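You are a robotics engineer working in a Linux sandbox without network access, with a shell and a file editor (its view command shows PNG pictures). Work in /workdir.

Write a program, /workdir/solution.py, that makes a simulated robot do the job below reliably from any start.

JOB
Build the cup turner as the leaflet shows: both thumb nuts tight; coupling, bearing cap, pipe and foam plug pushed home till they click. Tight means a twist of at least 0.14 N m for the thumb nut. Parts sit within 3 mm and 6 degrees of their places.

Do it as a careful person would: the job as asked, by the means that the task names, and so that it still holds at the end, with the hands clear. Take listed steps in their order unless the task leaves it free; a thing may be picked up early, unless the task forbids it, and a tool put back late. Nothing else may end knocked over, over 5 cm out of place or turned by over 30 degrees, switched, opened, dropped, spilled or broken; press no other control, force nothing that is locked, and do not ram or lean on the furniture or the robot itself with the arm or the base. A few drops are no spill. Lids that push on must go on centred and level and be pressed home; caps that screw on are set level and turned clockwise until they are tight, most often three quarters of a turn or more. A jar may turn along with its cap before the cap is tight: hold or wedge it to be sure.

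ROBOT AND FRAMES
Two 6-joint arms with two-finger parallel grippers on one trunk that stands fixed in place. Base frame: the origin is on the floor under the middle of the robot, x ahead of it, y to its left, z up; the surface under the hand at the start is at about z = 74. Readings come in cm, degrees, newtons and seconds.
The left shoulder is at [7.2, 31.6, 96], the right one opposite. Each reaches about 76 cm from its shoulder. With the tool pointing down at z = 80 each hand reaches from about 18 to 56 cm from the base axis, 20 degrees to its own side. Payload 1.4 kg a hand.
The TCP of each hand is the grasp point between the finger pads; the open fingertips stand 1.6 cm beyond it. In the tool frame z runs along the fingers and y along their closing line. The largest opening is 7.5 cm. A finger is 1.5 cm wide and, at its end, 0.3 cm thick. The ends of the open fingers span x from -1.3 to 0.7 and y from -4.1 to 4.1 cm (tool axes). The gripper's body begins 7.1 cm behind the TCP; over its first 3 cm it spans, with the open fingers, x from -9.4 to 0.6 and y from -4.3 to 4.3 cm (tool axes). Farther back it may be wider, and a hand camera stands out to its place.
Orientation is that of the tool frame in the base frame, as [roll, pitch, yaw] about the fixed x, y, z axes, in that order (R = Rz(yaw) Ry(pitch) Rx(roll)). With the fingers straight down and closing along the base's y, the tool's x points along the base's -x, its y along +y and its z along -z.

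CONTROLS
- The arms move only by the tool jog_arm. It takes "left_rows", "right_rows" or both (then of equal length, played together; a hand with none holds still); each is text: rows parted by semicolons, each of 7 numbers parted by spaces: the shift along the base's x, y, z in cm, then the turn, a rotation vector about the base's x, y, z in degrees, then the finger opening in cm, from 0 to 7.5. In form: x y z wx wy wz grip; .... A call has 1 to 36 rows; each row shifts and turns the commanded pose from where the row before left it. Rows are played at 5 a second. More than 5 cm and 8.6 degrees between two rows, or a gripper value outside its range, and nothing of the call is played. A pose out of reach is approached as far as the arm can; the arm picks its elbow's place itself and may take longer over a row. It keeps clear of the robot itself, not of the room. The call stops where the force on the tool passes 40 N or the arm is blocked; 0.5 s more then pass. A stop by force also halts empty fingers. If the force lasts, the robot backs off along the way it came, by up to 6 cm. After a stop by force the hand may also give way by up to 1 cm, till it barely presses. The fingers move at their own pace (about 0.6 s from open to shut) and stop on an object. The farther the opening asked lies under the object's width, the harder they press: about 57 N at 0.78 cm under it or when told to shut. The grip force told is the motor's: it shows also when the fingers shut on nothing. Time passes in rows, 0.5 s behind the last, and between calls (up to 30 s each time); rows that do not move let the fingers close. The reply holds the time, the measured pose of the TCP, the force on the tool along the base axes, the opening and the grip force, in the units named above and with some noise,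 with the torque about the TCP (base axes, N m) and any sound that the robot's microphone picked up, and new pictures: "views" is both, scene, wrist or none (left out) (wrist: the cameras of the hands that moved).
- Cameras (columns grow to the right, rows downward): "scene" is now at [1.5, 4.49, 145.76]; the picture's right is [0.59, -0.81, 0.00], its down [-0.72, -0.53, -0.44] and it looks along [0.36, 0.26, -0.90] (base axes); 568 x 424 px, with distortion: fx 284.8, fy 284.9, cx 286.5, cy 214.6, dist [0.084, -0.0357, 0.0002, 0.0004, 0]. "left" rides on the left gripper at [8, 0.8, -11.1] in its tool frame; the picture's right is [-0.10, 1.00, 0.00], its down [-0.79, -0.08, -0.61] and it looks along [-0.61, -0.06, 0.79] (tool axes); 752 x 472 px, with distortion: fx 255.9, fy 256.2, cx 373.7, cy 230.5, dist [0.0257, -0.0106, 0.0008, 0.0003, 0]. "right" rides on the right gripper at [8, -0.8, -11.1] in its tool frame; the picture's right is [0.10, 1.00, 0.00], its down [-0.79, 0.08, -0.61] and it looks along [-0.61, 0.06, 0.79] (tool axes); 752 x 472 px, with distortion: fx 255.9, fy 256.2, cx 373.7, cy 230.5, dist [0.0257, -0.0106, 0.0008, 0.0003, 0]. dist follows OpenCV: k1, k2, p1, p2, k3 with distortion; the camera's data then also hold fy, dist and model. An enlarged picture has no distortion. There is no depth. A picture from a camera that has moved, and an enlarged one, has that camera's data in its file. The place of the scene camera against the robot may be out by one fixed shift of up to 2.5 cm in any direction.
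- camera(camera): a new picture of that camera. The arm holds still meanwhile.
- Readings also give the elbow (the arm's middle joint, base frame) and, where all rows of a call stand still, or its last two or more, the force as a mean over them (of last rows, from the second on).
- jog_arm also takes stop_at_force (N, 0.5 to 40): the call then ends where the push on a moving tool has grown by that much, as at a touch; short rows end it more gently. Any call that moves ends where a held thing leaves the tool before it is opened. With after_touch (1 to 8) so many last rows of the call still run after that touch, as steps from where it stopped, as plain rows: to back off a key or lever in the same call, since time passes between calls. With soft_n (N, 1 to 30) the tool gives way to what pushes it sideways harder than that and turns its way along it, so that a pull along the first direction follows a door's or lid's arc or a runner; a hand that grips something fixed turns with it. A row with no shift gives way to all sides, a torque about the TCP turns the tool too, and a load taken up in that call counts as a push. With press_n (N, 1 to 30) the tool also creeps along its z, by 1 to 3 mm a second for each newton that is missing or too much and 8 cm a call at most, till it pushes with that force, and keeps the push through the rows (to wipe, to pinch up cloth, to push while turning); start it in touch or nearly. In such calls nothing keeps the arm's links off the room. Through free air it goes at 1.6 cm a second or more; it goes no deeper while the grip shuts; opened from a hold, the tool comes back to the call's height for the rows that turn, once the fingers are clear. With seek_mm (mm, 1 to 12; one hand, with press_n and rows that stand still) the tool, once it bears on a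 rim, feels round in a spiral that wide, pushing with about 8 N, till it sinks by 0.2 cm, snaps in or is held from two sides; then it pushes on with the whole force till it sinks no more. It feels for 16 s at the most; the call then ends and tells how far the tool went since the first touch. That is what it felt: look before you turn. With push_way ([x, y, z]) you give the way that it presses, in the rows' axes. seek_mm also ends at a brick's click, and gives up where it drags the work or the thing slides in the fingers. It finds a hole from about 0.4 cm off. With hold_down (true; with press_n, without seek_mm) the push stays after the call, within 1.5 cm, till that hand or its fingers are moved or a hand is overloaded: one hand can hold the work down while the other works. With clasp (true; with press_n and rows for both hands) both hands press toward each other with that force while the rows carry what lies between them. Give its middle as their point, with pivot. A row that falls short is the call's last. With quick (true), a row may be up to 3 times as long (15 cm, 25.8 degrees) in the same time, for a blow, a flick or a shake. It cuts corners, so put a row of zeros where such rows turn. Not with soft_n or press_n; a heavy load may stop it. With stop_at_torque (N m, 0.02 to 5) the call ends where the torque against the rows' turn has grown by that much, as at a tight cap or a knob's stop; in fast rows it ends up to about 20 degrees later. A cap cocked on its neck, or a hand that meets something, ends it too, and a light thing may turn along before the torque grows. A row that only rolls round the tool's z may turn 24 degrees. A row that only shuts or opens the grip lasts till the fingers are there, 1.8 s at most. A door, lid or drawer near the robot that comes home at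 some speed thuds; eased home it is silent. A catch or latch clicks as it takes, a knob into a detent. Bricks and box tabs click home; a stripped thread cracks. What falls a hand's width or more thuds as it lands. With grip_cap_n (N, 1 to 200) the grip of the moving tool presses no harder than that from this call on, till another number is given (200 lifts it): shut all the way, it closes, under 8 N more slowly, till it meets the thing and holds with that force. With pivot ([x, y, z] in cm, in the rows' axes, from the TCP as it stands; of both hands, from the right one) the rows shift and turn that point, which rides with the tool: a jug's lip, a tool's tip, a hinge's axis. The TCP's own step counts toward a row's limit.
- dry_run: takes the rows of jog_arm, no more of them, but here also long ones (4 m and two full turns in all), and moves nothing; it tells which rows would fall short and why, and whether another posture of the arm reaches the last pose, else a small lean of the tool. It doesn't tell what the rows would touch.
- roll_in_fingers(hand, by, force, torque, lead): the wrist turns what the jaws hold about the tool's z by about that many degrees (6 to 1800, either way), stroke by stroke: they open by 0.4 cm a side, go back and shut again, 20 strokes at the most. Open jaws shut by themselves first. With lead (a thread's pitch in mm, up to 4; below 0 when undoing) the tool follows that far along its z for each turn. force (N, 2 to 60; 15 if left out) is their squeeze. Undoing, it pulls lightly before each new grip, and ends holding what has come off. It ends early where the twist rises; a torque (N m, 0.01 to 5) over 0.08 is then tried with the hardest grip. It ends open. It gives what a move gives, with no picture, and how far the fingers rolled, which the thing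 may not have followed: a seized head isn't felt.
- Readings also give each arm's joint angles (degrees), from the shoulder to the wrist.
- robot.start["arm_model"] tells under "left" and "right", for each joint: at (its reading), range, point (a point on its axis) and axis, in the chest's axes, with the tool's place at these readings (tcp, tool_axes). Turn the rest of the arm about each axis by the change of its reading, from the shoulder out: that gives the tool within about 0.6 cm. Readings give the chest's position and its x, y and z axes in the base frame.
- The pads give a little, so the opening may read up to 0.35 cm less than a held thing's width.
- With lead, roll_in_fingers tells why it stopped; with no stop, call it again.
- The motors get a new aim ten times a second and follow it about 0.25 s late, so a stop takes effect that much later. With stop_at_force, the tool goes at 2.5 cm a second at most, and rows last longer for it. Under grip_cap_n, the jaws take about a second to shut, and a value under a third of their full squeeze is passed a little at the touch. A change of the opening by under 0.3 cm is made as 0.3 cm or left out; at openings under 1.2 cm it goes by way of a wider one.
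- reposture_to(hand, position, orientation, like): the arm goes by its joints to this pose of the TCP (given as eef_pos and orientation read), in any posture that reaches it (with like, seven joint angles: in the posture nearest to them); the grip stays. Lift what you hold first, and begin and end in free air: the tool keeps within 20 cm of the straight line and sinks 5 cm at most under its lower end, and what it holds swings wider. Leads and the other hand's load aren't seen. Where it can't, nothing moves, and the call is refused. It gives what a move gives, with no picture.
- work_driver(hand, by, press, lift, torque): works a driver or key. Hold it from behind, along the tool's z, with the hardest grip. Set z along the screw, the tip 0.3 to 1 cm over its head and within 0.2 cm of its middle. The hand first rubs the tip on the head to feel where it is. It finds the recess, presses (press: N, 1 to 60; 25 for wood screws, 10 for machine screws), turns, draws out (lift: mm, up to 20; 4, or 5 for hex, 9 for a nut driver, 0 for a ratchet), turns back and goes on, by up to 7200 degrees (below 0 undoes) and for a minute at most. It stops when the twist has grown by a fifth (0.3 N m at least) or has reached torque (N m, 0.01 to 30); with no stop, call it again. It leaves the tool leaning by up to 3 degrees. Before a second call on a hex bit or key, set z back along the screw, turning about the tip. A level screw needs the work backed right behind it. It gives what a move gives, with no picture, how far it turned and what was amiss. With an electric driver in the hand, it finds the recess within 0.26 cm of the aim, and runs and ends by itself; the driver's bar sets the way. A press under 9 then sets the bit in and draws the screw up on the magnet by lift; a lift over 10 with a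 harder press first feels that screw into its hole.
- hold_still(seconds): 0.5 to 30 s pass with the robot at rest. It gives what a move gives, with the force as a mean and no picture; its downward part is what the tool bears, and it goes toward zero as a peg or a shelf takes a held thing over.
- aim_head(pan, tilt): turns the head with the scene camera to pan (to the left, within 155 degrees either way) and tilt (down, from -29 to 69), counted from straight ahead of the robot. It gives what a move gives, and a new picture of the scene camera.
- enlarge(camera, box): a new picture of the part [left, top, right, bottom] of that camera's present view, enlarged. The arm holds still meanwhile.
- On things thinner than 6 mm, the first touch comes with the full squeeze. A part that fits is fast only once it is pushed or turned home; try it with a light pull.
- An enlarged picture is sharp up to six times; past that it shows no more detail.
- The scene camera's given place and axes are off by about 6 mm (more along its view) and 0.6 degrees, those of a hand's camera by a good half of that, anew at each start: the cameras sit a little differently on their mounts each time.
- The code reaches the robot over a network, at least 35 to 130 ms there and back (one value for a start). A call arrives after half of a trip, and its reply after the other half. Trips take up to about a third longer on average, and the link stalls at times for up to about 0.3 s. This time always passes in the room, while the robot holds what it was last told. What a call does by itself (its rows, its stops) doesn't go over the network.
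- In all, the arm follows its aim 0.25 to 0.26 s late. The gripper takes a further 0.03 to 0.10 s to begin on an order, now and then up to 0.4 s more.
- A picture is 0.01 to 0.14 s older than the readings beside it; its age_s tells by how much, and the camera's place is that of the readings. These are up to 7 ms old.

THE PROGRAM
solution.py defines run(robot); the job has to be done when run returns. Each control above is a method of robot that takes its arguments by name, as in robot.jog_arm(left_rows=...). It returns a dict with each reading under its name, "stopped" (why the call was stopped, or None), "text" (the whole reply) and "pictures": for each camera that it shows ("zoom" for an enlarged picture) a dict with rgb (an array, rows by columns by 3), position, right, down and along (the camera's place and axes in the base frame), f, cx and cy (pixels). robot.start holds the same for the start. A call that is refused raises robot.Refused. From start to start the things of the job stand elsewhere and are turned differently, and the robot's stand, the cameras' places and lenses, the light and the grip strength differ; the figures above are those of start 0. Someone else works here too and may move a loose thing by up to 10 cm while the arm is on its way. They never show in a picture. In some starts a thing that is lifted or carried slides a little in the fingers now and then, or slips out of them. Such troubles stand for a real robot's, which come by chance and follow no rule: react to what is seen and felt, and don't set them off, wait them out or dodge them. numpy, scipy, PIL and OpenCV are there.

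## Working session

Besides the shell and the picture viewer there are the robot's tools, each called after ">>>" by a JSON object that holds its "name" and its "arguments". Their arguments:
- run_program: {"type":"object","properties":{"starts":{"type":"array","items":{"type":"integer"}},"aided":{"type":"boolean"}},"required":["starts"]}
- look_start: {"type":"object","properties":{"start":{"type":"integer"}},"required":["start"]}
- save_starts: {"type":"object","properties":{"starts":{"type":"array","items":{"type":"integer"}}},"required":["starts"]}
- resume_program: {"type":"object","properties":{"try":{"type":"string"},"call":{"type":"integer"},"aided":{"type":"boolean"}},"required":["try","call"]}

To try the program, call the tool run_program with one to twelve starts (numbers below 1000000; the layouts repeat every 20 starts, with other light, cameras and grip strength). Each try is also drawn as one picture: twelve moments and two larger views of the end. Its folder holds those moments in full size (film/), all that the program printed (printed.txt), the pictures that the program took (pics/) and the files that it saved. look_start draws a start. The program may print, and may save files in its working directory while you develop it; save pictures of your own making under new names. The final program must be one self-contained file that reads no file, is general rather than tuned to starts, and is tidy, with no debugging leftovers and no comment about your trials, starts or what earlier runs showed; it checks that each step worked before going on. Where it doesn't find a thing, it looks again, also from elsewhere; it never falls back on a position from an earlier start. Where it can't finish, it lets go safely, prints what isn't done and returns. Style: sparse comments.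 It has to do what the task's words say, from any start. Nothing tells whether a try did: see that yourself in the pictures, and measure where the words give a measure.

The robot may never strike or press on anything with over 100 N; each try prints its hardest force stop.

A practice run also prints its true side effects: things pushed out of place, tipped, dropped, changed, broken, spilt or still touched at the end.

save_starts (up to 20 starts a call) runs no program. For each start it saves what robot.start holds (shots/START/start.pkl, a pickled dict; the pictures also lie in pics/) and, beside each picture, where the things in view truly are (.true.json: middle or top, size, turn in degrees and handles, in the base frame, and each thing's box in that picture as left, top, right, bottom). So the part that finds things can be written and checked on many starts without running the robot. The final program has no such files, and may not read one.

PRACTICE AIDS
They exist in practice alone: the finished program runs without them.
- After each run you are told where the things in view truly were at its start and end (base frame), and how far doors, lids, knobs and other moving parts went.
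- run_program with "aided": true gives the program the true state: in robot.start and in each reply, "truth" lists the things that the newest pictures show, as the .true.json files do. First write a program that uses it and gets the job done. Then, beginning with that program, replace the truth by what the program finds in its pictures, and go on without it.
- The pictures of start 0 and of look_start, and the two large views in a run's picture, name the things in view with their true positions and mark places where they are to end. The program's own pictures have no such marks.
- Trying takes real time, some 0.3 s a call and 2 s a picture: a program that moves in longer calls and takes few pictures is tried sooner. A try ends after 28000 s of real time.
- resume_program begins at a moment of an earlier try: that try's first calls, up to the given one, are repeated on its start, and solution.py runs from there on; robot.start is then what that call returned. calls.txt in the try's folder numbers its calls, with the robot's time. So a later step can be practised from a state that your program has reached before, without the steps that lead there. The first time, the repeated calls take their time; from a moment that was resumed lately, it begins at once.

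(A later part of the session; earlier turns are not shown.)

```bash
cd /workdir; sed -n 150,420p /tmp/a.txt | cut -c1-130
```

```text
   thumb nut [21.1, 50.0, 76.4] [2.1, 2.1, 1.3] 18.0 0 [75.8, 77.1] []
   thumb nut [31.8, 37.0, 74.6] [2.1, 2.1, 1.3] -29.0 0 [74.0, 75.3] []
   turner base [32.5, 20.0, 75.0] [30.0, 12.0, 2.1] -90.0 0 [74.0, 76.1] []
--- 6
[23.77, 48.86, 96.21] [31.95, -10.29, 96.43] [25.2, 59.7] [0.01, -0.01, 96.0] [  2.87   3.52 146.33]
   banded pipe [51.8, -5.3, 76.8] [2.1, 2.1, 20.0] -112.0 90 [75.8, 77.9] []
   bearing bush [44.1, -14.1, 77.6] [3.5, 3.5, 1.8] -112.0 90 [75.8, 79.3] []
   bearing cap [25.1, 60.5, 74.7] [1.2, 8.0, 1.4] 145.0 180 [74.0, 75.4] []
   clamp bar [38.9, 68.6, 76.4] [1.8, 10.0, 1.2] -157.0 0 [75.8, 77.0] []
   drip tray [35.0, 2.0, 76.7] [11.0, 5.6, 1.8] 82.0 0 [75.8, 77.6] []
   geared motor [45.9, 49.3, 79.0] [5.4, 6.6, 4.0] 84.0 90 [76.4, 81.7] []
   green foam plug [43.5, 1.1, 78.6] [5.7, 5.7, 5.6] -88.0 90 [75.8, 81.5] []
   motor parts board [41.8, 57.6, 75.4] [24.0, 28.0, 2.9] -104.0 0 [74.0, 76.9] []
   motor upright [49.5, 64.0, 81.0] [1.8, 10.0, 13.5] -104.0 0 [74.3, 87.8] []
   pipe parts board [42.3, -5.7, 75.0] [24.0, 28.0, 2.1] -88.0 0 [74.0, 76.1] []
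   pipe upright [47.8, 57.2, 80.0] [1.2, 10.0, 11.5] -104.0 0 [74.3, 85.8] []
   purple t-shirt [45.1, -44.0, 76.8] None None None None ['corners', 'top_z', 'own_corners', 'lies_open', 'neck']
   shaft coupling [43.8, -7.1, 77.1] [2.6, 2.6, 3.6] 93.0 90 [75.8, 78.4] []
   thumb nut [27.6, 45.7, 74.6] [2.1, 2.1, 1.3] -14.0 180 [74.0, 75.3] []
   thumb nut [57.3, 63.6, 76.4] [2.1, 2.1, 1.3] 56.0 0 [75.8, 77.1] []
   turner base [35.9, 25.1, 75.0] [30.0, 12.0, 2.1] -96.0 0 [74.0, 76.1] []
--- 7
[26.04, 46.35, 96.24] [29.75, -15.07, 99.32] [26.6, 63.3] [0.01, 0.0, 95.99] [  2.25   3.44 145.82]
   banded pipe [48.6, -11.6, 76.8] [2.1, 2.1, 20.0] 169.0 90 [75.8, 77.9] []
   bearing bush [39.4, -18.7, 77.6] [3.5, 3.5, 1.8] 169.0 90 [75.8, 79.3] []
   bearing cap [31.8, 55.0, 76.4] [1.2, 8.0, 1.4] 16.0 90 [75.8, 77.0] []
   clamp bar [26.9, 60.1, 76.4] [1.8, 10.0, 1.2] -96.0 0 [75.8, 77.0] []
   drip tray [30.8, -8.7, 76.7] [11.0, 5.6, 1.8] -99.0 0 [75.8, 77.6] []
   geared motor [42.5, 43.9, 79.0] [5.4, 6.6, 4.0] 95.0 90 [76.3, 81.7] []
   green foam plug [41.8, -3.7, 78.6] [5.7, 5.7, 5.6] -99.0 90 [75.8, 81.5] []
   motor parts board [36.5, 51.0, 75.4] [24.0, 28.0, 2.9] -90.0 0 [74.0, 76.9] []
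   motor upright [42.5, 59.0, 81.0] [1.8, 10.0, 13.5] -90.0 0 [74.3, 87.8] []
   pipe parts board [39.2, -10.1, 75.0] [24.0, 28.0, 2.1] -99.0 0 [74.0, 76.1] []
   pipe upright [42.5, 52.0, 80.0] [1.2, 10.0, 11.5] -90.0 0 [74.3, 85.8] []
   purple t-shirt [40.1, -49.0, 76.8] None None None None ['corners', 'top_z', 'own_corners', 'lies_open', 'neck']
   shaft coupling [40.5, -11.8, 77.1] [2.6, 2.6, 3.6] 81.0 90 [75.8, 78.4] []
   thumb nut [33.4, 50.0, 76.4] [2.1, 2.1, 1.3] 55.0 0 [75.8, 77.1] []
   thumb nut [40.8, 37.0, 74.6] [2.1, 2.1, 1.3] 178.0 0 [74.0, 75.3] []
   turner base [34.7, 21.7, 75.0] [30.0, 12.0, 2.1] 125.0 0 [74.0, 76.1] []
--- 8
[27.97, 43.55, 96.11] [33.95, -20.12, 96.41] [18.1, 62.4] [0.01, -0.0, 96.01] [  2.83   2.43 145.95]
   banded pipe [47.2, -16.0, 76.8] [2.1, 2.1, 20.0] 127.0 90 [75.8, 77.9] []
   bearing bush [38.2, -23.4, 77.6] [3.5, 3.5, 1.8] 127.0 90 [75.8, 79.3] []
   bearing cap [29.9, 42.7, 76.4] [1.2, 8.0, 1.4] -81.0 90 [75.8, 77.0] []
   clamp bar [25.9, 55.0, 76.4] [1.8, 10.0, 1.2] -114.0 21 [74.0, 78.7] []
   drip tray [30.1, -17.2, 76.7] [11.0, 5.6, 1.8] -120.0 0 [75.8, 77.6] []
   geared motor [43.0, 35.2, 79.0] [5.4, 6.6, 4.0] 85.0 90 [76.4, 81.7] []
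   green foam plug [40.2, -8.4, 78.6] [5.7, 5.7, 5.6] -98.0 90 [75.8, 81.5] []
   motor parts board [38.3, 43.2, 75.4] [24.0, 28.0, 2.9] -100.0 0 [74.0, 76.9] []
   motor upright [45.6, 50.1, 81.0] [1.8, 10.0, 13.5] -100.0 0 [74.3, 87.8] []
   pipe parts board [37.8, -14.8, 75.0] [24.0, 28.0, 2.1] -97.0 0 [74.0, 76.1] []
   pipe upright [44.4, 43.2, 80.0] [1.2, 10.0, 11.5] -100.0 0 [74.3, 85.8] []
   purple t-shirt [40.1, -54.0, 76.8] None None None None ['corners', 'top_z', 'own_corners', 'lies_open', 'neck']
   shaft coupling [39.1, -16.5, 77.1] [2.6, 2.6, 3.6] 83.0 90 [75.8, 78.4] []
   thumb nut [24.1, 32.0, 74.6] [2.1, 2.1, 1.3] 56.0 0 [74.0, 75.3] []
   thumb nut [56.3, 43.4, 74.6] [2.1, 2.1, 1.3] 150.0 180 [74.0, 75.3] []
   turner base [36.4, 18.2, 75.0] [30.0, 12.0, 2.1] -172.0 0 [74.0, 76.1] []
--- 9
[24.07, 48.79, 102.29] [30.58, -12.11, 100.26] [30.0, 62.0] [-0.01, 0.0, 96.0] [  2.23   3.94 146.01]
   banded pipe [43.9, -5.4, 76.8] [2.1, 2.1, 20.0] 176.0 90 [75.8, 77.9] []
   bearing bush [35.7, -13.7, 77.6] [3.5, 3.5, 1.8] 176.0 90 [75.8, 79.3] []
   bearing cap [46.4, 57.7, 74.6] [1.2, 8.0, 1.4] -143.0 90 [74.0, 75.2] []
   clamp bar [19.3, 64.8, 76.4] [1.8, 10.0, 1.2] -170.0 0 [75.8, 77.0] []
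   drip tray [25.9, -4.9, 76.7] [11.0, 5.6, 1.8] -92.0 0 [75.8, 77.6] []
   geared motor [36.8, 49.3, 79.0] [5.4, 6.6, 4.0] 97.0 90 [76.4, 81.7] []
   green foam plug [36.1, 1.6, 78.6] [5.7, 5.7, 5.6] -92.0 90 [75.8, 81.5] []
   motor parts board [30.5, 56.2, 75.4] [24.0, 28.0, 2.9] -88.0 0 [74.0, 76.9] []
   motor upright [36.2, 64.4, 81.0] [1.8, 10.0, 13.5] -88.0 0 [74.3, 87.8] []
   pipe parts board [34.4, -5.1, 75.0] [24.0, 28.0, 2.1] -92.0 0 [74.0, 76.1] []
   pipe upright [36.5, 57.4, 80.0] [1.2, 10.0, 11.5] -88.0 0 [74.3, 85.8] []
   purple t-shirt [35.1, -44.0, 76.8] None None None None ['corners', 'top_z', 'own_corners', 'lies_open', 'neck']
   shaft coupling [35.9, -6.6, 77.1] [2.6, 2.6, 3.6] 89.0 90 [75.8, 78.4] []
   thumb nut [25.3, 65.3, 76.4] [2.1, 2.1, 1.3] 6.0 0 [75.8, 77.1] []
   thumb nut [34.3, 43.5, 75.1] [2.1, 2.1, 1.3] 2.0 90 [73.6, 76.5] []
   turner base [39.4, 25.4, 75.0] [30.0, 12.0, 2.1] -79.0 0 [74.0, 76.1] []
--- 10
[29.13, 41.49, 95.99] [33.77, -20.48, 96.44] [7.2, 52.9] [0.01, 0.0, 96.01] [  4.62   1.17 147.38]
   banded pipe [54.5, -21.0, 76.8] [2.1, 2.1, 20.0] -179.0 90 [75.8, 77.9] []
   bearing bush [45.8, -28.8, 77.6] [3.5, 3.5, 1.8] -179.0 90 [75.8, 79.3] []
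   bearing cap [36.9, 40.5, 76.4] [1.2, 8.0, 1.4] -76.0 90 [75.8, 77.0] []
   clamp bar [37.8, 50.4, 76.4] [1.8, 10.0, 1.2] -88.0 0 [75.8, 77.0] []
   drip tray [38.5, -19.1, 76.7] [11.0, 5.6, 1.8] -106.0 0 [75.8, 77.6] []
   geared motor [51.2, 35.1, 79.0] [5.4, 6.6, 4.0] 97.0 90 [76.4, 81.7] []
   green foam plug [47.1, -13.6, 78.6] [5.7, 5.7, 5.6] -95.0 90 [75.8, 81.5] []
   motor parts board [45.0, 42.1, 75.4] [24.0, 28.0, 2.9] -88.0 0 [74.0, 76.9] []
   motor upright [50.8, 50.3, 81.0] [1.8, 10.0, 13.5] -88.0 0 [74.3, 87.8] []
   pipe parts board [45.1, -20.2, 75.0] [24.0, 28.0, 2.1] -95.0 0 [74.0, 76.1] []
   pipe upright [51.0, 43.3, 80.0] [1.2, 10.0, 11.5] -88.0 0 [74.3, 85.8] []
   shaft coupling [46.4, -21.8, 77.1] [2.6, 2.6, 3.6] 85.0 90 [75.8, 78.4] []
   thumb nut [29.8, 47.8, 74.6] [2.1, 2.1, 1.3] 2.0 0 [74.0, 75.3] []
   thumb nut [56.7, 26.6, 74.6] [2.1, 2.1, 1.3] -10.0 0 [74.0, 75.3] []
   turner base [45.0, 11.2, 75.0] [30.0, 12.0, 2.1] 113.0 0 [74.0, 76.1] []
--- 11
[29.2, 41.05, 95.91] [31.55, -23.56, 96.34] [16.8, 65.3] [-0.0, -0.0, 95.99] [  2.4    2.12 145.56]
   banded pipe [43.3, -16.4, 76.8] [2.1, 2.1, 20.0] -159.0 90 [75.8, 77.9] []
   bearing bush [35.0, -24.6, 77.6] [3.5, 3.5, 1.8] -159.0 90 [75.8, 79.3] []
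   bearing cap [22.4, 53.1, 76.4] [1.2, 8.0, 1.4] 58.0 90 [75.8, 77.0] []
   clamp bar [28.0, 46.0, 76.4] [1.8, 10.0, 1.2] -20.0 0 [75.8, 77.0] []
   drip tray [24.5, -14.7, 76.7] [11.0, 5.6, 1.8] 58.0 0 [75.8, 77.6] []
   geared motor [36.6, 40.7, 79.0] [5.4, 6.6, 4.0] 82.0 90 [76.3, 81.7] []
   green foam plug [35.6, -9.4, 78.6] [5.7, 5.7, 5.6] -92.0 90 [75.8, 81.5] []
   motor parts board [32.3, 49.0, 75.4] [24.0, 28.0, 2.9] -103.0 0 [74.0, 76.9] []
   motor upright [40.0, 55.4, 81.0] [1.8, 10.0, 13.5] -103.0 0 [74.3, 87.8] []
   pipe parts board [33.8, -16.0, 75.0] [24.0, 28.0, 2.1] -92.0 0 [74.0, 76.1] []
   pipe upright [38.4, 48.6, 80.0] [1.2, 10.0, 11.5] -103.0 0 [74.3, 85.8] []
   purple t-shirt [35.1, -54.0, 76.8] None None None None ['corners', 'top_z', 'own_corners', 'lies_open', 'neck']
   shaft coupling [35.3, -17.5, 77.1] [2.6, 2.6, 3.6] 88.0 90 [75.8, 78.4] []
   thumb nut [29.0, 31.8, 74.6] [2.1, 2.1, 1.3] 121.0 0 [74.0, 75.3] []
   thumb nut [31.3, 58.1, 76.4] [2.1, 2.1, 1.3] 86.0 0 [75.8, 77.1] []
   turner base [29.3, 9.8, 75.0] [30.0, 12.0, 2.1] -11.0 0 [74.0, 76.1] []
--- 12
[26.17, 45.85, 96.0] [29.95, -14.78, 99.19] [23.0, 63.4] [0.02, 0.01, 95.99] [  2.44   2.99 145.81]
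   banded pipe [49.0, -11.6, 76.8] [2.1, 2.1, 20.0] -97.0 90 [75.8, 77.9] []
   bearing bush [40.5, -19.7, 77.6] [3.5, 3.5, 1.8] -97.0 90 [75.8, 79.3] []
   bearing cap [21.3, 52.6, 74.6] [1.2, 8.0, 1.4] 0.0 90 [74.0, 75.2] []
   clamp bar [34.8, 58.2, 76.4] [1.8, 10.0, 1.2] 178.0 0 [75.8, 77.0] []
   drip tray [27.9, -8.2, 76.7] [11.0, 5.6, 1.8] 92.0 0 [75.8, 77.6] []
   geared motor [43.2, 43.9, 79.0] [5.4, 6.6, 4.0] 95.0 90 [76.4, 81.7] []
   green foam plug [41.4, -4.5, 78.6] [5.7, 5.7, 5.6] -93.0 90 [75.8, 81.5] []
   motor parts board [37.2, 51.1, 75.4] [24.0, 28.0, 2.9] -91.0 0 [74.0, 76.9] []
   motor upright [43.3, 59.0, 81.0] [1.8, 10.0, 13.5] -91.0 0 [74.3, 87.8] []
   pipe parts board [39.5, -11.1, 75.0] [24.0, 28.0, 2.1] -93.0 0 [74.0, 76.1] []
   pipe upright [43.3, 52.0, 80.0] [1.2, 10.0, 11.5] -91.0 0 [74.3, 85.8] []
   purple t-shirt [40.1, -49.0, 76.8] None None None None ['corners', 'top_z', 'own_corners', 'lies_open', 'neck']
   shaft coupling [40.9, -12.7, 77.1] [2.6, 2.6, 3.6] 87.0 90 [75.8, 78.4] []
   thumb nut [26.4, 35.7, 74.6] [2.1, 2.1, 1.3] -133.0 0 [74.0, 75.3] []
   thumb nut [35.6, 49.0, 76.4] [2.1, 2.1, 1.3] -164.0 0 [75.8, 77.1] []
   turner base [39.3, 20.3, 75.0] [30.0, 12.0, 2.1] -86.0 0 [74.0, 76.1] []
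--- 13
[26.16, 46.2, 96.27] [31.0, -12.4, 96.46] [24.8, 58.8] [-0.0, 0.01, 96.01] [  3.02   3.52 146.45]
   banded pipe [52.0, -11.6, 76.8] [2.1, 2.1, 20.0] -104.0 90 [75.8, 77.9] []
   bearing bush [44.0, -20.1, 77.6] [3.5, 3.5, 1.8] -104.0 90 [75.8, 79.3] []
   bearing cap [58.7, 55.6, 76.4] [1.2, 8.0, 1.4] 17.0 90 [75.8, 77.0] []
   clamp bar [39.0, 50.7, 76.4] [1.8, 10.0, 1.2] -102.0 0 [75.8, 77.0] []
   drip tray [32.3, 1.3, 76.5] [11.0, 5.6, 1.8] -112.0 15 [74.0, 79.0] []
   geared motor [50.6, 44.7, 79.0] [5.4, 6.6, 4.0] 89.0 90 [76.3, 81.7] []
   green foam plug [44.0, -4.9, 78.6] [5.7, 5.7, 5.6] -90.0 90 [75.8, 81.5] []
   motor parts board [45.3, 52.4, 75.4] [24.0, 28.0, 2.9] -95.0 0 [74.0, 76.9] []
   motor upright [52.0, 59.8, 81.0] [1.8, 10.0, 13.5] -95.0 0 [74.3, 87.8] []
   pipe parts board [42.5, -11.6, 75.0] [24.0, 28.0, 2.1] -90.0 0 [74.0, 76.1] []
   pipe upright [51.3, 52.8, 80.0] [1.2, 10.0, 11.5] -95.0 0 [74.3, 85.8] []
   shaft coupling [44.0, -13.1, 77.1] [2.6, 2.6, 3.6] 90.0 90 [75.8, 78.4] []
   thumb nut [34.0, 57.3, 76.4] [2.1, 2.1, 1.3] 6.0 0 [75.8, 77.1] []
   thumb nut [36.8, 34.6, 74.6] [2.1, 2.1, 1.3] -63.0 0 [74.0, 75.3] []
   turner base [46.4, 19.3, 75.0] [30.0, 12.0, 2.1] -63.0 0 [74.0, 76.1] []
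--- 14
[22.05, 50.66, 96.31] [32.24, -9.06, 96.51] [21.5, 62.4] [0.01, -0.0, 95.99] [  2.68   2.86 145.95]
   banded pipe [47.9, -0.9, 76.8] [2.1, 2.1, 20.0] 138.0 90 [75.8, 77.9] []
   bearing bush [39.8, -9.3, 77.6] [3.5, 3.5, 1.8] 138.0 90 [75.8, 79.3] []
   bearing cap [29.2, 59.2, 76.4] [1.2, 8.0, 1.4] -90.0 90 [75.8, 77.0] []
   clamp bar [25.4, 71.3, 76.4] [1.8, 10.0, 1.2] 121.0 0 [75.8, 77.0] []
   drip tray [30.6, -3.3, 76.7] [11.0, 5.6, 1.8] 80.0 0 [75.8, 77.6] []
   geared motor [45.5, 54.0, 79.0] [5.4, 6.6, 4.0] 98.0 90 [76.3, 81.7] []
   green foam plug [40.0, 5.9, 78.6] [5.7, 5.7, 5.6] -91.0 90 [75.8, 81.5] []
   motor parts board [38.9, 60.6, 75.4] [24.0, 28.0, 2.9] -85.0 0 [74.0, 76.9] []
   motor upright [44.2, 69.1, 81.0] [1.8, 10.0, 13.5] -85.0 0 [74.3, 87.8] []
   pipe parts board [38.4, -0.8, 75.0] [24.0, 28.0, 2.1] -91.0 0 [74.0, 76.1] []
   pipe upright [44.8, 62.1, 80.0] [1.2, 10.0, 11.5] -85.0 0 [74.3, 85.8] []
   purple t-shirt [45.1, -39.0, 76.8] None None None None ['corners', 'top_z', 'own_corners', 'lies_open', 'neck']
   shaft coupling [39.9, -2.3, 77.1] [2.6, 2.6, 3.6] 90.0 90 [75.8, 78.4] []
   thumb nut [32.9, 48.1, 76.4] [2.1, 2.1, 1.3] -136.0 0 [75.8, 77.1] []
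   thumb nut [35.0, 58.7, 76.4] [2.1, 2.1, 1.3] -47.0 0 [75.8, 77.1] []
   turner base [36.7, 29.5, 75.0] [30.0, 12.0, 2.1] 96.0 0 [74.0, 76.1] []
--- 15
[26.82, 45.16, 98.61] [30.58, -13.08, 96.42] [17.8, 60.4] [-0.01, 0.0, 96.0] [  3.14   2.49 146.22]
   banded pipe [53.8, -12.1, 76.8] [2.1, 2.1, 20.0] -115.0 90 [75.8, 77.9] []
   bearing bush [45.5, -20.4, 77.6] [3.5, 3.5, 1.8] -115.0 90 [75.8, 79.3] []
   bearing cap [30.7, 41.4, 76.4] [1.2, 8.0, 1.4] -124.0 90 [75.8, 77.0] []
   clamp bar [34.0, 51.0, 76.4] [1.8, 10.0, 1.2] -99.0 0 [75.8, 77.0] []
   drip tray [34.7, -7.7, 76.7] [11.0, 5.6, 1.8] 75.0 0 [75.8, 77.6] []
   geared motor [49.3, 39.3, 79.0] [5.4, 6.6, 4.0] 101.0 90 [76.4, 81.7] []
   green foam plug [46.1, -5.2, 78.6] [5.7, 5.7, 5.6] -92.0 90 [75.8, 81.5] []
   motor parts board [42.5, 45.7, 75.4] [24.0, 28.0, 2.9] -84.0 0 [74.0, 76.9] []
   motor upright [47.7, 54.3, 81.0] [1.8, 10.0, 13.5] -84.0 0 [74.3, 87.8] []
   pipe parts board [44.3, -11.8, 75.0] [24.0, 28.0, 2.1] -92.0 0 [74.0, 76.1] []
   pipe upright [48.4, 47.4, 80.0] [1.2, 10.0, 11.5] -84.0 0 [74.3, 85.8] []
   purple t-shirt [45.1, -49.0, 76.8] None None None None ['corners', 'top_z', 'own_corners', 'lies_open', 'neck']
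   shaft coupling [45.8, -13.4, 77.1] [2.6, 2.6, 3.6] 88.0 90 [75.8, 78.4] []
   thumb nut [34.6, 31.8, 75.1] [2.1, 2.1, 1.3] -173.0 90 [73.6, 76.5] []
   thumb nut [39.8, 36.9, 76.4] [2.1, 2.1, 1.3] 133.0 0 [75.8, 77.1] []
   turner base [41.5, 16.9, 75.0] [30.0, 12.0, 2.1] 13.0 0 [74.0, 76.1] []
--- 16
[29.74, 40.99, 96.02] [32.14, -22.98, 96.29] [17.3, 61.3] [0.01, 0.01, 95.99] [  3.04   2.38 146.09]
   banded pipe [47.2, -20.2, 76.8] [2.1, 2.1, 20.0] -103.0 90 [75.8, 77.9] []
   bearing bush [40.1, -29.5, 77.6] [3.5, 3.5, 1.8] -103.0 90 [75.8, 79.3] []
   bearing cap [36.5, 50.4, 76.4] [1.2, 8.0, 1.4] 55.0 90 [75.8, 77.0] []
   clamp bar [25.2, 52.2, 76.4] [1.8, 10.0, 1.2] -166.0 0 [75.8, 77.0] []
   drip tray [28.7, -14.2, 76.7] [11.0, 5.6, 1.8] -90.0 0 [75.8, 77.6] []
   geared motor [45.1, 35.2, 79.0] [5.4, 6.6, 4.0] 94.0 90 [76.3, 81.7] []
   green foam plug [38.5, -14.3, 78.6] [5.7, 5.7, 5.6] -84.0 90 [75.8, 81.5] []
   motor parts board [39.1, 42.3, 75.4] [24.0, 28.0, 2.9] -90.0 0 [74.0, 76.9] []
   motor upright [45.1, 50.3, 81.0] [1.8, 10.0, 13.5] -90.0 0 [74.3, 87.8] []
   pipe parts board [37.7, -21.2, 75.0] [24.0, 28.0, 2.1] -84.0 0 [74.0, 76.1] []
   pipe upright [45.1, 43.3, 80.0] [1.2, 10.0, 11.5] -90.0 0 [74.3, 85.8] []
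   purple t-shirt [40.1, -59.0, 76.8] None None None None ['corners', 'top_z', 'own_corners', 'lies_open', 'neck']
   shaft coupling [39.4, -22.5, 77.1] [2.6, 2.6, 3.6] 96.0 90 [75.8, 78.4] []
   thumb nut [28.8, 26.8, 74.6] [2.1, 2.1, 1.3] -138.0 0 [74.0, 75.3] []
   thumb nut [31.9, 46.5, 76.4] [2.1, 2.1, 1.3] -49.0 0 [75.8, 77.1] []
   turner base [41.1, 10.3, 75.0] [30.0, 12.0, 2.1] -93.0 0 [74.0, 76.1] []
--- 17
[21.31, 51.29, 99.76] [27.33, -2.7, 96.4] [27.8, 62.3] [0.0, 0.0, 96.01] [  2.32   3.65 145.96]
   banded pipe [48.0, 0.1, 76.8] [2.1, 2.1, 20.0] -90.0 90 [75.8, 77.9] []
   bearing bush [40.4, -8.8, 77.6] [3.5, 3.5, 1.8] -90.0 90 [75.8, 79.3] []
   bearing cap [51.5, 73.5, 76.4] [1.2, 8.0, 1.4] -19.0 90 [75.8, 77.0] []
   clamp bar [39.8, 65.0, 76.4] [1.8, 10.0, 1.2] -81.0 0 [75.8, 77.0] []
   drip tray [26.7, 5.3, 76.7] [11.0, 5.6, 1.8] 82.0 0 [75.8, 77.6] []
   geared motor [46.4, 53.8, 79.0] [5.4, 6.6, 4.0] 105.0 90 [76.4, 81.7] []
   green foam plug [39.6, 6.4, 78.6] [5.7, 5.7, 5.6] -87.0 90 [75.8, 81.5] []
   motor parts board [39.5, 60.0, 75.4] [24.0, 28.0, 2.9] -82.0 0 [74.0, 76.9] []
   motor upright [44.3, 68.8, 81.0] [1.8, 10.0, 13.5] -82.0 0 [74.3, 87.8] []
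   pipe parts board [38.5, -0.4, 75.0] [24.0, 28.0, 2.1] -87.0 0 [74.0, 76.1] []
   pipe upright [45.3, 61.9, 80.0] [1.2, 10.0, 11.5] -82.0 0 [74.3, 85.8] []
   shaft coupling [40.1, -1.8, 77.1] [2.6, 2.6, 3.6] 93.0 90 [75.8, 78.4] []
   thumb nut [22.7, 56.0, 74.6] [2.1, 2.1, 1.3] -8.0 180 [74.0, 75.3] []
   thumb nut [44.1, 46.6, 74.6] [2.1, 2.1, 1.3] 135.0 0 [74.0, 75.3] []
   turner base [32.9, 29.3, 75.0] [30.0, 12.0, 2.1] 88.0 0 [74.0, 76.1] []
--- 18
[24.04, 48.83, 98.74] [31.52, -10.93, 98.66] [32.1, 62.5] [-0.02, 0.01, 96.0] [  2.01   4.15 145.94]
   banded pipe [41.2, -6.5, 76.8] [2.1, 2.1, 20.0] -110.0 90 [75.8, 77.9] []
   bearing bush [33.0, -14.8, 77.6] [3.5, 3.5, 1.8] -110.0 90 [75.8, 79.3] []
   bearing cap [22.2, 54.6, 76.4] [1.2, 8.0, 1.4] -90.0 90 [75.8, 77.0] []
   clamp bar [25.5, 66.9, 76.4] [1.8, 10.0, 1.2] -39.0 0 [75.8, 77.0] []
   drip tray [23.3, 1.2, 76.7] [11.0, 5.6, 1.8] 86.0 0 [75.8, 77.6] []
   geared motor [39.1, 47.9, 79.0] [5.4, 6.6, 4.0] 87.0 90 [76.3, 81.7] []
   green foam plug [33.4, 0.4, 78.6] [5.7, 5.7, 5.6] -92.0 90 [75.8, 81.5] []
   motor parts board [34.0, 55.7, 75.4] [24.0, 28.0, 2.9] -97.0 0 [74.0, 76.9] []
   motor upright [40.9, 62.9, 81.0] [1.8, 10.0, 13.5] -97.0 0 [74.3, 87.8] []
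   pipe parts board [31.7, -6.2, 75.0] [24.0, 28.0, 2.1] -92.0 0 [74.0, 76.1] []
   pipe upright [40.1, 55.9, 80.0] [1.2, 10.0, 11.5] -97.0 0 [74.3, 85.8] []
   purple t-shirt [35.1, -44.0, 76.8] None None None None ['corners', 'top_z', 'own_corners', 'lies_open', 'neck']
   shaft coupling [33.2, -7.8, 77.1] [2.6, 2.6, 3.6] 88.0 90 [75.8, 78.4] []
   thumb nut [28.3, 42.6, 74.6] [2.1, 2.1, 1.3] 22.0 0 [74.0, 75.3] []
   thumb nut [31.5, 56.9, 76.4] [2.1, 2.1, 1.3] -139.0 0 [75.8, 77.1] []
   turner base [38.7, 23.3, 75.0] [30.0, 12.0, 2.1] -95.0 0 [74.0, 76.1] []
--- 19
[23.65, 49.09, 96.27] [26.95, -5.22, 96.39] [22.6, 62.4] [-0.0, -0.0, 96.01] [  2.61   3.   145.95]
   banded pipe [42.9, -8.7, 76.8] [2.1, 2.1, 20.0] -108.0 90 [75.8, 77.9] []
   bearing bush [34.0, -16.3, 77.6] [3.5, 3.5, 1.8] -108.0 90 [75.8, 79.3] []
   bearing cap [31.1, 52.1, 76.4] [1.2, 8.0, 1.4] 77.0 90 [75.8, 77.0] []
   clamp bar [28.4, 60.2, 76.4] [1.8, 10.0, 1.2] 6.0 0 [75.8, 77.0] []
   drip tray [26.2, 5.0, 76.7] [11.0, 5.6, 1.8] 164.0 0 [75.8, 77.6] []
   geared motor [44.6, 44.2, 79.0] [5.4, 6.6, 4.0] 91.0 90 [76.3, 81.7] []
   green foam plug [35.7, -1.2, 78.6] [5.7, 5.7, 5.6] -96.0 90 [75.8, 81.5] []
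   motor parts board [38.8, 51.5, 75.4] [24.0, 28.0, 2.9] -91.0 0 [74.0, 76.9] []
   motor upright [45.0, 59.3, 81.0] [1.8, 10.0, 13.5] -91.0 0 [74.3, 87.8] []
   pipe parts board [33.5, -7.7, 75.0] [24.0, 28.0, 2.1] -96.0 0 [74.0, 76.1] []
   pipe upright [44.8, 52.3, 80.0] [1.2, 10.0, 11.5] -91.0 0 [74.3, 85.8] []
   shaft coupling [34.8, -9.3, 77.1] [2.6, 2.6, 3.6] 84.0 90 [75.8, 78.4] []
   thumb nut [26.0, 40.3, 76.4] [2.1, 2.1, 1.3] -6.0 0 [75.8, 77.1] []
   thumb nut [33.6, 47.8, 76.4] [2.1, 2.1, 1.3] -83.0 0 [75.8, 77.1] []
   turner base [35.5, 24.2, 75.0] [30.0, 12.0, 2.1] 158.0 0 [74.0, 76.1] []
```

```bash
cd /workdir; cat > solution.py <<'E'
import numpy as np
from PIL import Image
def run(robot):
    r=robot.aim_head(pan=20,tilt=45)
    Image.fromarray(r['pictures']['scene']['rgb']).save('head.png')
    r=robot.aim_head(pan=36.3,tilt=63.8)
    for i,b in enumerate([[260,0,470,200],[290,10,385,81],[270,40,365,111],[340,40,435,111],[370,70,465,141],[270,90,365,161],[340,110,435,181],[330,135,425,206],[140,70,260,190],[210,140,340,250],[320,190,440,300]]):
        r=robot.enlarge(camera='scene',box=b)
        p=r['pictures']['zoom']
        print(p['rgb'].shape,{k:v for k,v in p.items() if k!='rgb'})
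        Image.fromarray(p['rgb']).save(f'z{i}.png')
    print(r['text'])
E
```

```text
(no output)
```

>>> {"name": "run_program", "arguments": {"starts": [0]}}

```text
start 0: the program ran to its end; ended at 5 s after 13 calls; force stops 0; side effects: none; picture: runs/002_start0/film.png
truly, at the start (base frame, cm): turner base middle [32.5, 30.0, 75.0], turned -90.0 degrees; motor upright middle [37.2, 70.3, 81.0], turned -89.0 degrees; pipe upright middle [37.4, 63.3, 80.0], turned -89.0 degrees; drip tray middle [19.7, 11.2, 76.7], turned 67.0 degrees; geared motor middle [37.6, 55.2, 79.0], turned 97.0 degrees; clamp bar middle [45.1, 72.1, 76.4], turned -4.0 degrees; bearing bush middle [31.6, -8.9, 77.6], turned -95.0 degrees; thumb nut middle [31.1, 59.6, 76.4], turned 131.0 degrees; thumb nut middle [29.8, 47.2, 74.6], turned 6.0 degrees; shaft coupling middle [31.8, -1.8, 77.1], turned 89.0 degrees; bearing cap middle [19.9, 66.8, 76.4], turned 180.0 degrees; banded pipe middle [39.8, -0.5, 76.8], turned -95.0 degrees; green foam plug middle [31.9, 6.4, 78.6], turned -91.0 degrees; motor parts board middle [31.4, 62.2, 75.4], turned -89.0 degrees; pipe parts board middle [30.3, -0.3, 75.0], turned -91.0 degrees; purple t-shirt middle [35.1, -39.0, 76.8], its own corners (two of the hem, then the upper outer ends) [[33.3, -45.3, 74.2], [42.0, -42.4, 74.2], [44.7, -39.4, 74.1], [26.9, -43.4, 74.1]], the middle of its top edge [37.2, -29.0, 74.2], 20% lying open
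truly, at the end (base frame, cm): turner base middle [32.5, 30.0, 75.0], turned -90.0 degrees; motor upright middle [37.2, 70.3, 81.0], turned -89.0 degrees; pipe upright middle [37.4, 63.3, 80.0], turned -89.0 degrees; drip tray middle [19.7, 11.2, 76.7], turned 67.0 degrees; geared motor middle [37.6, 55.2, 79.0], turned 97.0 degrees; clamp bar middle [45.1, 72.1, 76.4], turned -4.0 degrees; bearing bush middle [31.6, -8.9, 77.6], turned -95.0 degrees; thumb nut middle [31.1, 59.6, 76.4], turned 131.0 degrees; thumb nut middle [29.8, 47.2, 74.6], turned 6.0 degrees; shaft coupling middle [31.8, -1.8, 77.1], turned 89.0 degrees; bearing cap middle [19.9, 66.8, 76.4], turned 180.0 degrees; banded pipe middle [39.8, -0.5, 76.8], turned -95.0 degrees; green foam plug middle [31.9, 6.4, 78.6], turned -91.0 degrees; motor parts board middle [31.4, 62.2, 75.4], turned -89.0 degrees; pipe parts board middle [30.3, -0.3, 75.0], turned -91.0 degrees; purple t-shirt middle [35.1, -39.0, 76.8], its own corners (two of the hem, then the upper outer ends) [[33.3, -45.3, 74.2], [42.0, -42.4, 74.2], [44.7, -39.4, 74.1], [26.9, -43.4, 74.1]], the middle of its top edge [37.2, -29.0, 74.2], 20% lying open
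 ,   4.5 , 145.77]), 'right': array([ 0.593 , -0.8052,  0.    ]), 'down': array([-0.7223, -0.5319, -0.442 ]), 'along': array([ 0.3559,  0.2621, -0.897 ]), 'f': 1741.7, 'cx': -20.4, 'cy': 1215.6, 'age_s': 0.113}
(421, 568, 3) {'position': array([  1.5 ,   4.5 , 145.77]), 'right': array([ 0.593 , -0.8052,  0.    ]), 'down': array([-0.7223, -0.5319, -0.442 ]), 'along': array([ 0.3559,  0.2621, -0.897 ]), 'f': 1727.0, 'cx': 99.2, 'cy': 1035.9, 'age_s': 0.111}
(421, 568, 3) {'position': array([  1.5 ,   4.5 , 145.77]), 'right': array([ 0.593 , -0.8052,  0.    ]), 'down': array([-0.7223, -0.5319, -0.442 ]), 'along': array([ 0.3559,  0.2621, -0.897 ]), 'f': 1736.9, 'cx': -315.6, 'cy': 1036.3, 'age_s': 0.101}
(421, 568, 3) {'position': array([  1.5 ,   4.5 , 145.77]), 'right': array([ 0.593 , -0.8052,  0.    ]), 'down': array([-0.7223, -0.5319, -0.442 ]), 'along': array([ 0.3559,  0.2621, -0.897 ]), 'f': 1719.2, 'cx': -485.2, 'cy': 852.4, 'age_s': 0.092}
(421, 568, 3) {'position': array([  1.5 ,   4.5 , 145.77]), 'right': array([ 0.593 , -0.8052,  0.    ]), 'down': array([-0.7223, -0.5319, -0.442 ]), 'along': array([ 0.3559,  0.2621, -0.897 ]), 'f': 1716.8, 'cx': 99.1, 'cy': 740.6, 'age_s': 0.122}
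(421, 568, 3) {'position': array([  1.5 ,   4.5 , 145.77]), 'right': array([ 0.593 , -0.8052,  0.    ]), 'down': array([-0.7223, -0.5319, -0.442 ]), 'along': array([ 0.3559,  0.2621, -0.897 ]), 'f': 1705.6, 'cx': -309.8, 'cy': 618.2, 'age_s': 0.099}
(421, 568, 3) {'position': array([  1.5 ,   4.5 , 145.77]), 'right': array([ 0.593 , -0.8052,  0.    ]), 'down': array([-0.7223, -0.5319, -0.442 ]), 'along': array([ 0.3559,  0.2621, -0.897 ]), 'f': 1701.8, 'cx': -251.5, 'cy': 471.7, 'age_s': 0.113}
(421, 568, 3) {'position': array([  1.5 ,   4.5 , 145.77]), 'right': array([ 0.593 , -0.8052,  0.    ]), 'down': array([-0.7223, -0.5319, -0.442 ]), 'along': array([ 0.3559,  0.2621, -0.897 ]), 'f': 1019.0, 'cx': 587.6, 'cy': 507.4, 'age_s': 0.12}
(421, 568, 3) {'position': array([  1.5 ,   4.5 , 145.77]), 'right': array([ 0.593 , -0.8052,  0.    ]), 'down': array([-0.7223, -0.5319, -0.442 ]), 'along': array([ 0.3559,  0.2621, -0.897 ]), 'f': 1094.8, 'cx': 327.5, 'cy': 285.2, 'age_s': 0.118}
(421, 568, 3) {'position': array([  1.5 ,   4.5 , 145.77]), 'right': array([ 0.593 , -0.8052,  0.    ]), 'down': array([-0.7223, -0.5319, -0.442 ]), 'along': array([ 0.3559,  0.2621, -0.897 ]), 'f': 1098.7, 'cx': -70.0, 'cy': 94.5, 'age_s': 0.098}
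3.86 times; it has an f, cx and cy of its own
```

```bash
cd /workdir; ls -R runs | head -60; cat runs/002_start0/calls.txt
```

```text
runs:
002_start0

runs/002_start0:
calls.txt
film
film.png
head.png
pics
printed.txt
solution.py
z0.png
z1.png
z10.png
z2.png
z3.png
z4.png
z5.png
z6.png
z7.png
z8.png
z9.png

runs/002_start0/film:
00_0s.png
01_0s.png
02_1s.png
03_1s.png
04_1s.png
05_1s.png
06_3s.png
07_3s.png
08_3s.png
09_3s.png
10_5s.png
11_5s.png

runs/002_start0/pics:
000_left.json
000_left.png
000_right.json
000_right.png
000_scene.json
000_scene.png
001_scene.json
001_scene.png
002_scene.json
002_scene.png
003_zoom.json
003_zoom.png
004_zoom.json
004_zoom.png
005_zoom.json
005_zoom.png
006_zoom.json
006_zoom.png
007_zoom.json
007_zoom.png
008_zoom.json
008_zoom.png
1 1.3 s aim_head
2 2.7 s aim_head
3 2.8 s enlarge
4 3.0 s enlarge
5 3.2 s enlarge
6 3.4 s enlarge
7 3.6 s enlarge
8 3.8 s enlarge
9 4.0 s enlarge
10 4.2 s enlarge
11 4.4 s enlarge
12 4.7 s enlarge
13 4.8 s enlarge
```

View /workdir/runs/002_start0/film.png

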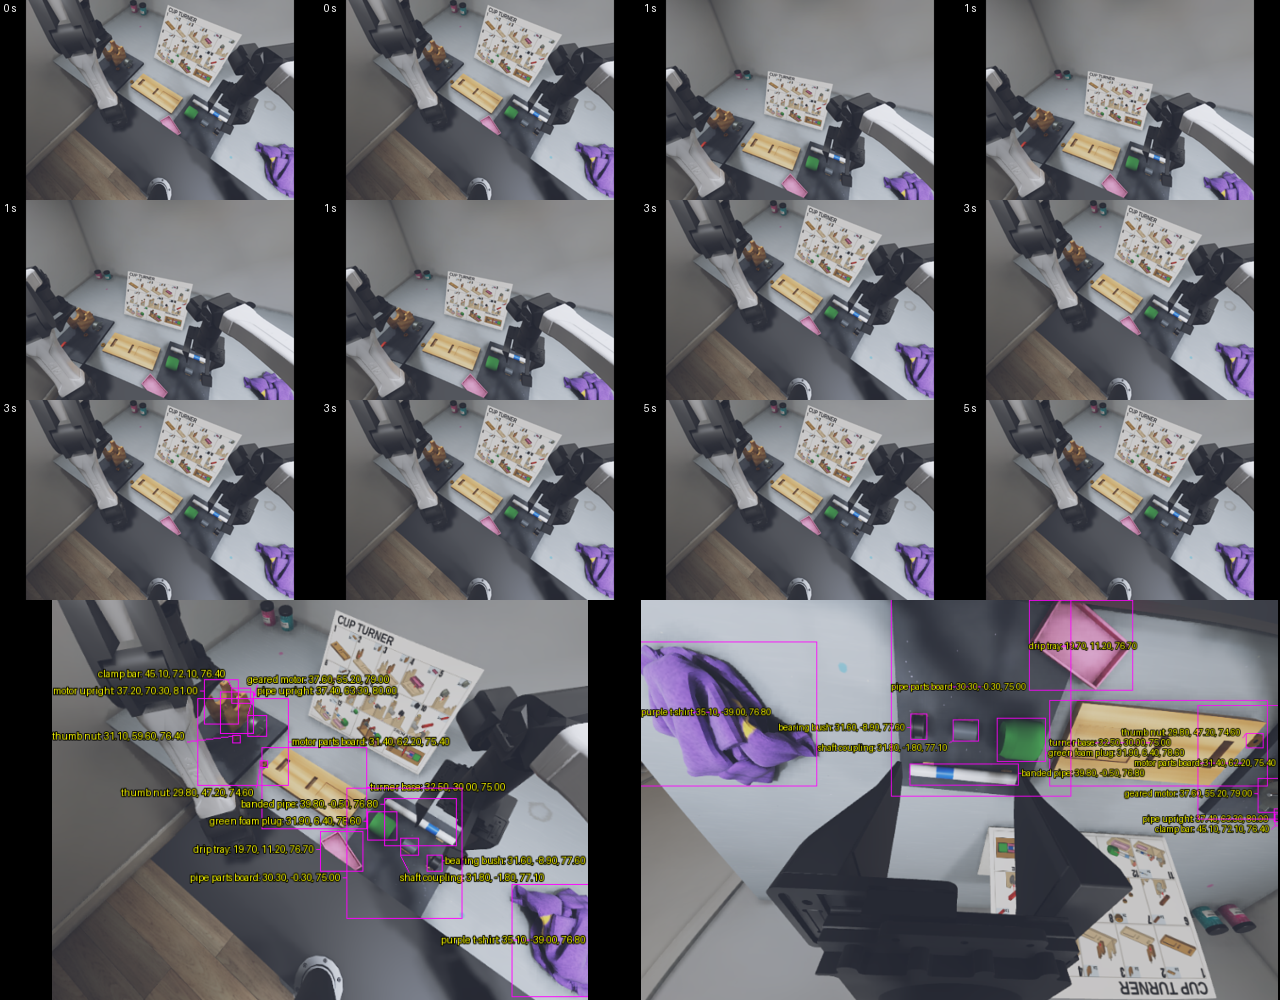

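```bash
cd /workdir/runs/002_start0; python3 -c "
from PIL import Image
def m(fs,out,c=2):
    ims=[Image.open(f) for f in fs]; w,h=ims[0].size
    M=Image.new('RGB',(w*c,h*((len(ims)+c-1)//c)))
    for i,im in enumerate(ims): M.paste(im,((i%c)*w,(i//c)*h))
    M.save(out)
m(['z1.png','z3.png','z2.png','z4.png','z5.png','z6.png'],'/tmp/m1.png')
m(['z0.png','z8.png','z9.png','z10.png'],'/tmp/m2.png')
"
```

```text
(no output)
```

View /tmp/m1.png

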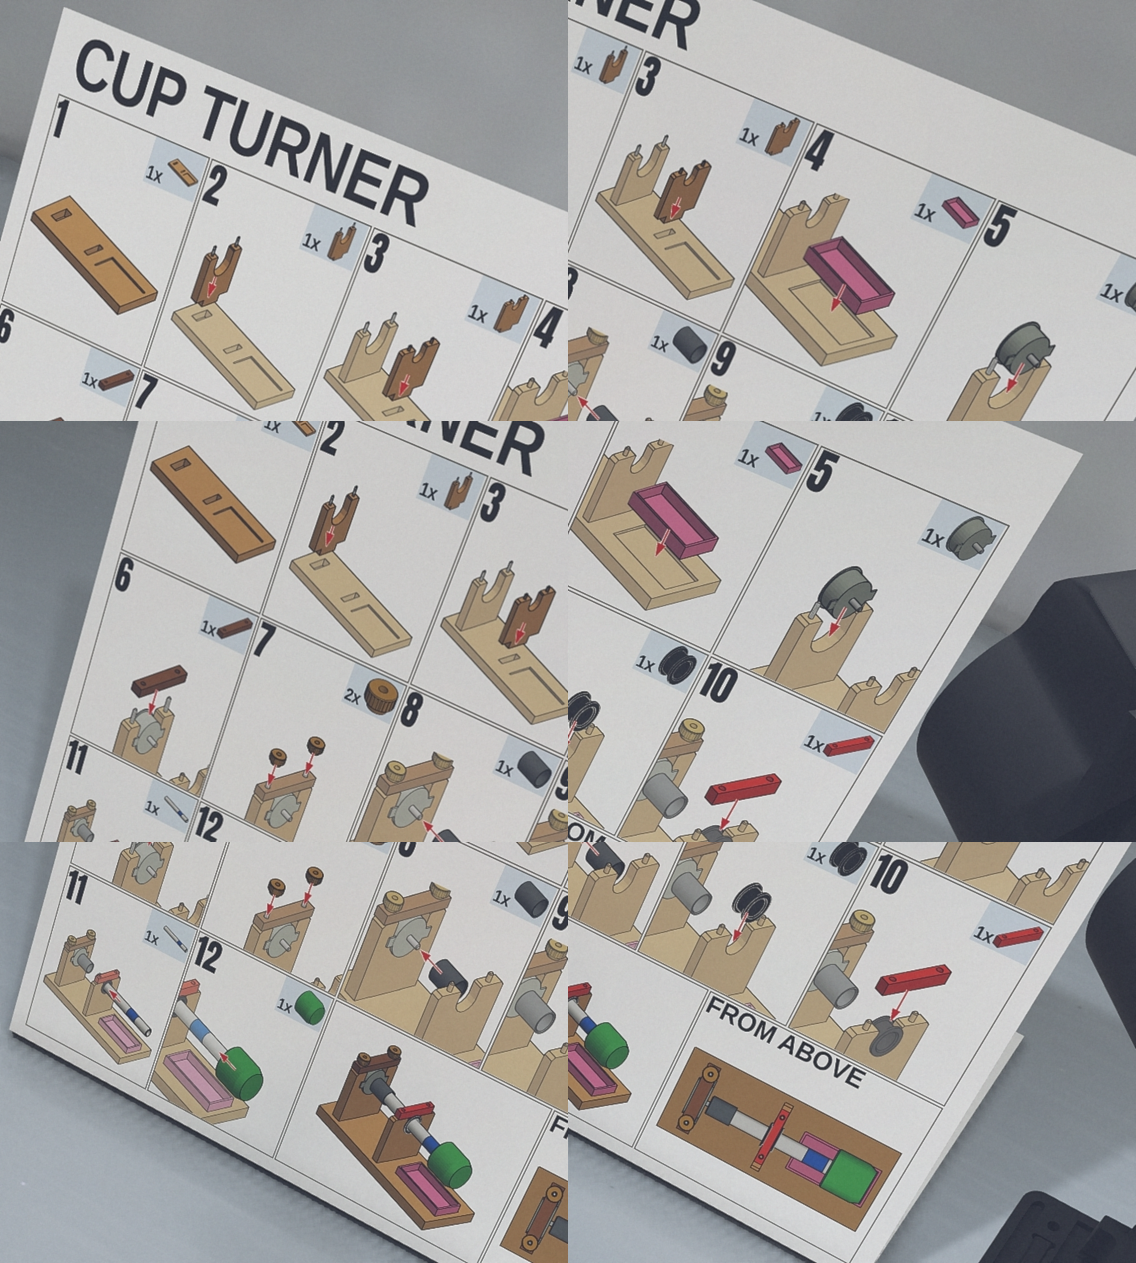

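View /tmp/m2.png

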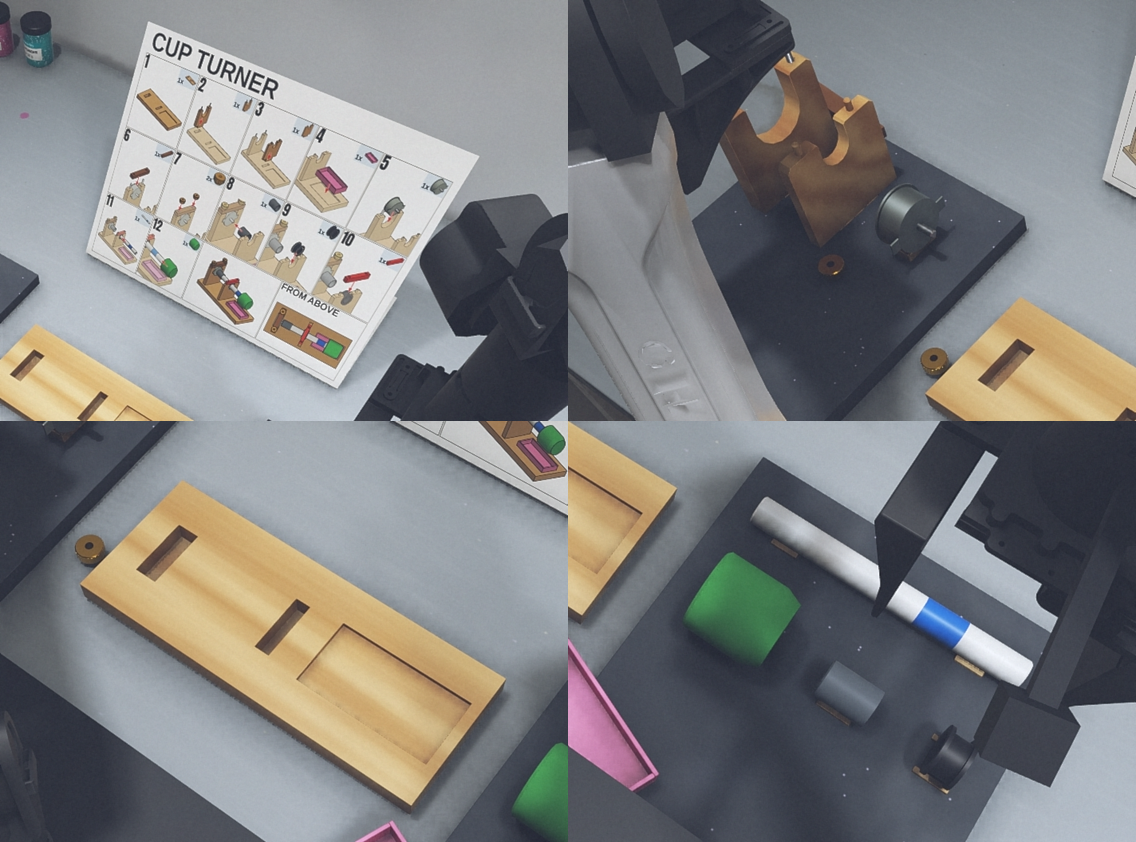

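```bash
mkdir -p /workdir/dev; cd /workdir; cat > dev/mont.py <<'E'
import sys
from PIL import Image, ImageDraw
def mont(fs,out,c=2,scale=1.0,labels=None):
    ims=[Image.open(f).convert('RGB') if isinstance(f,str) else Image.fromarray(f) for f in fs]
    if scale!=1: ims=[im.resize((int(im.width*scale),int(im.height*scale)),Image.LANCZOS) for im in ims]
    w=max(i.width for i in ims); h=max(i.height for i in ims)
    M=Image.new('RGB',(w*c,h*((len(ims)+c-1)//c)))
    d=ImageDraw.Draw(M)
    for i,im in enumerate(ims):
        M.paste(im,((i%c)*w,(i//c)*h))
        l=labels[i] if labels else (fs[i][-28:] if isinstance(fs[i],str) else str(i))
        d.text(((i%c)*w+3,(i//c)*h+3),l,fill=(255,255,0))
    M.save(out)
if __name__=='__main__':
    mont(sys.argv[4:],sys.argv[1],int(sys.argv[2]),float(sys.argv[3]))
E
python3 dev/mont.py /tmp/m1.png 3 1 $(for i in 1 2 3 4 5 6 7 8 9; do echo shots/$i/pics/000_scene.png; done)
python3 dev/mont.py /tmp/m2.png 3 1 $(for i in 10 11 12 13 14 15 16 17 19; do echo shots/$i/pics/000_scene.png; done)
```

```text
(no output)
```

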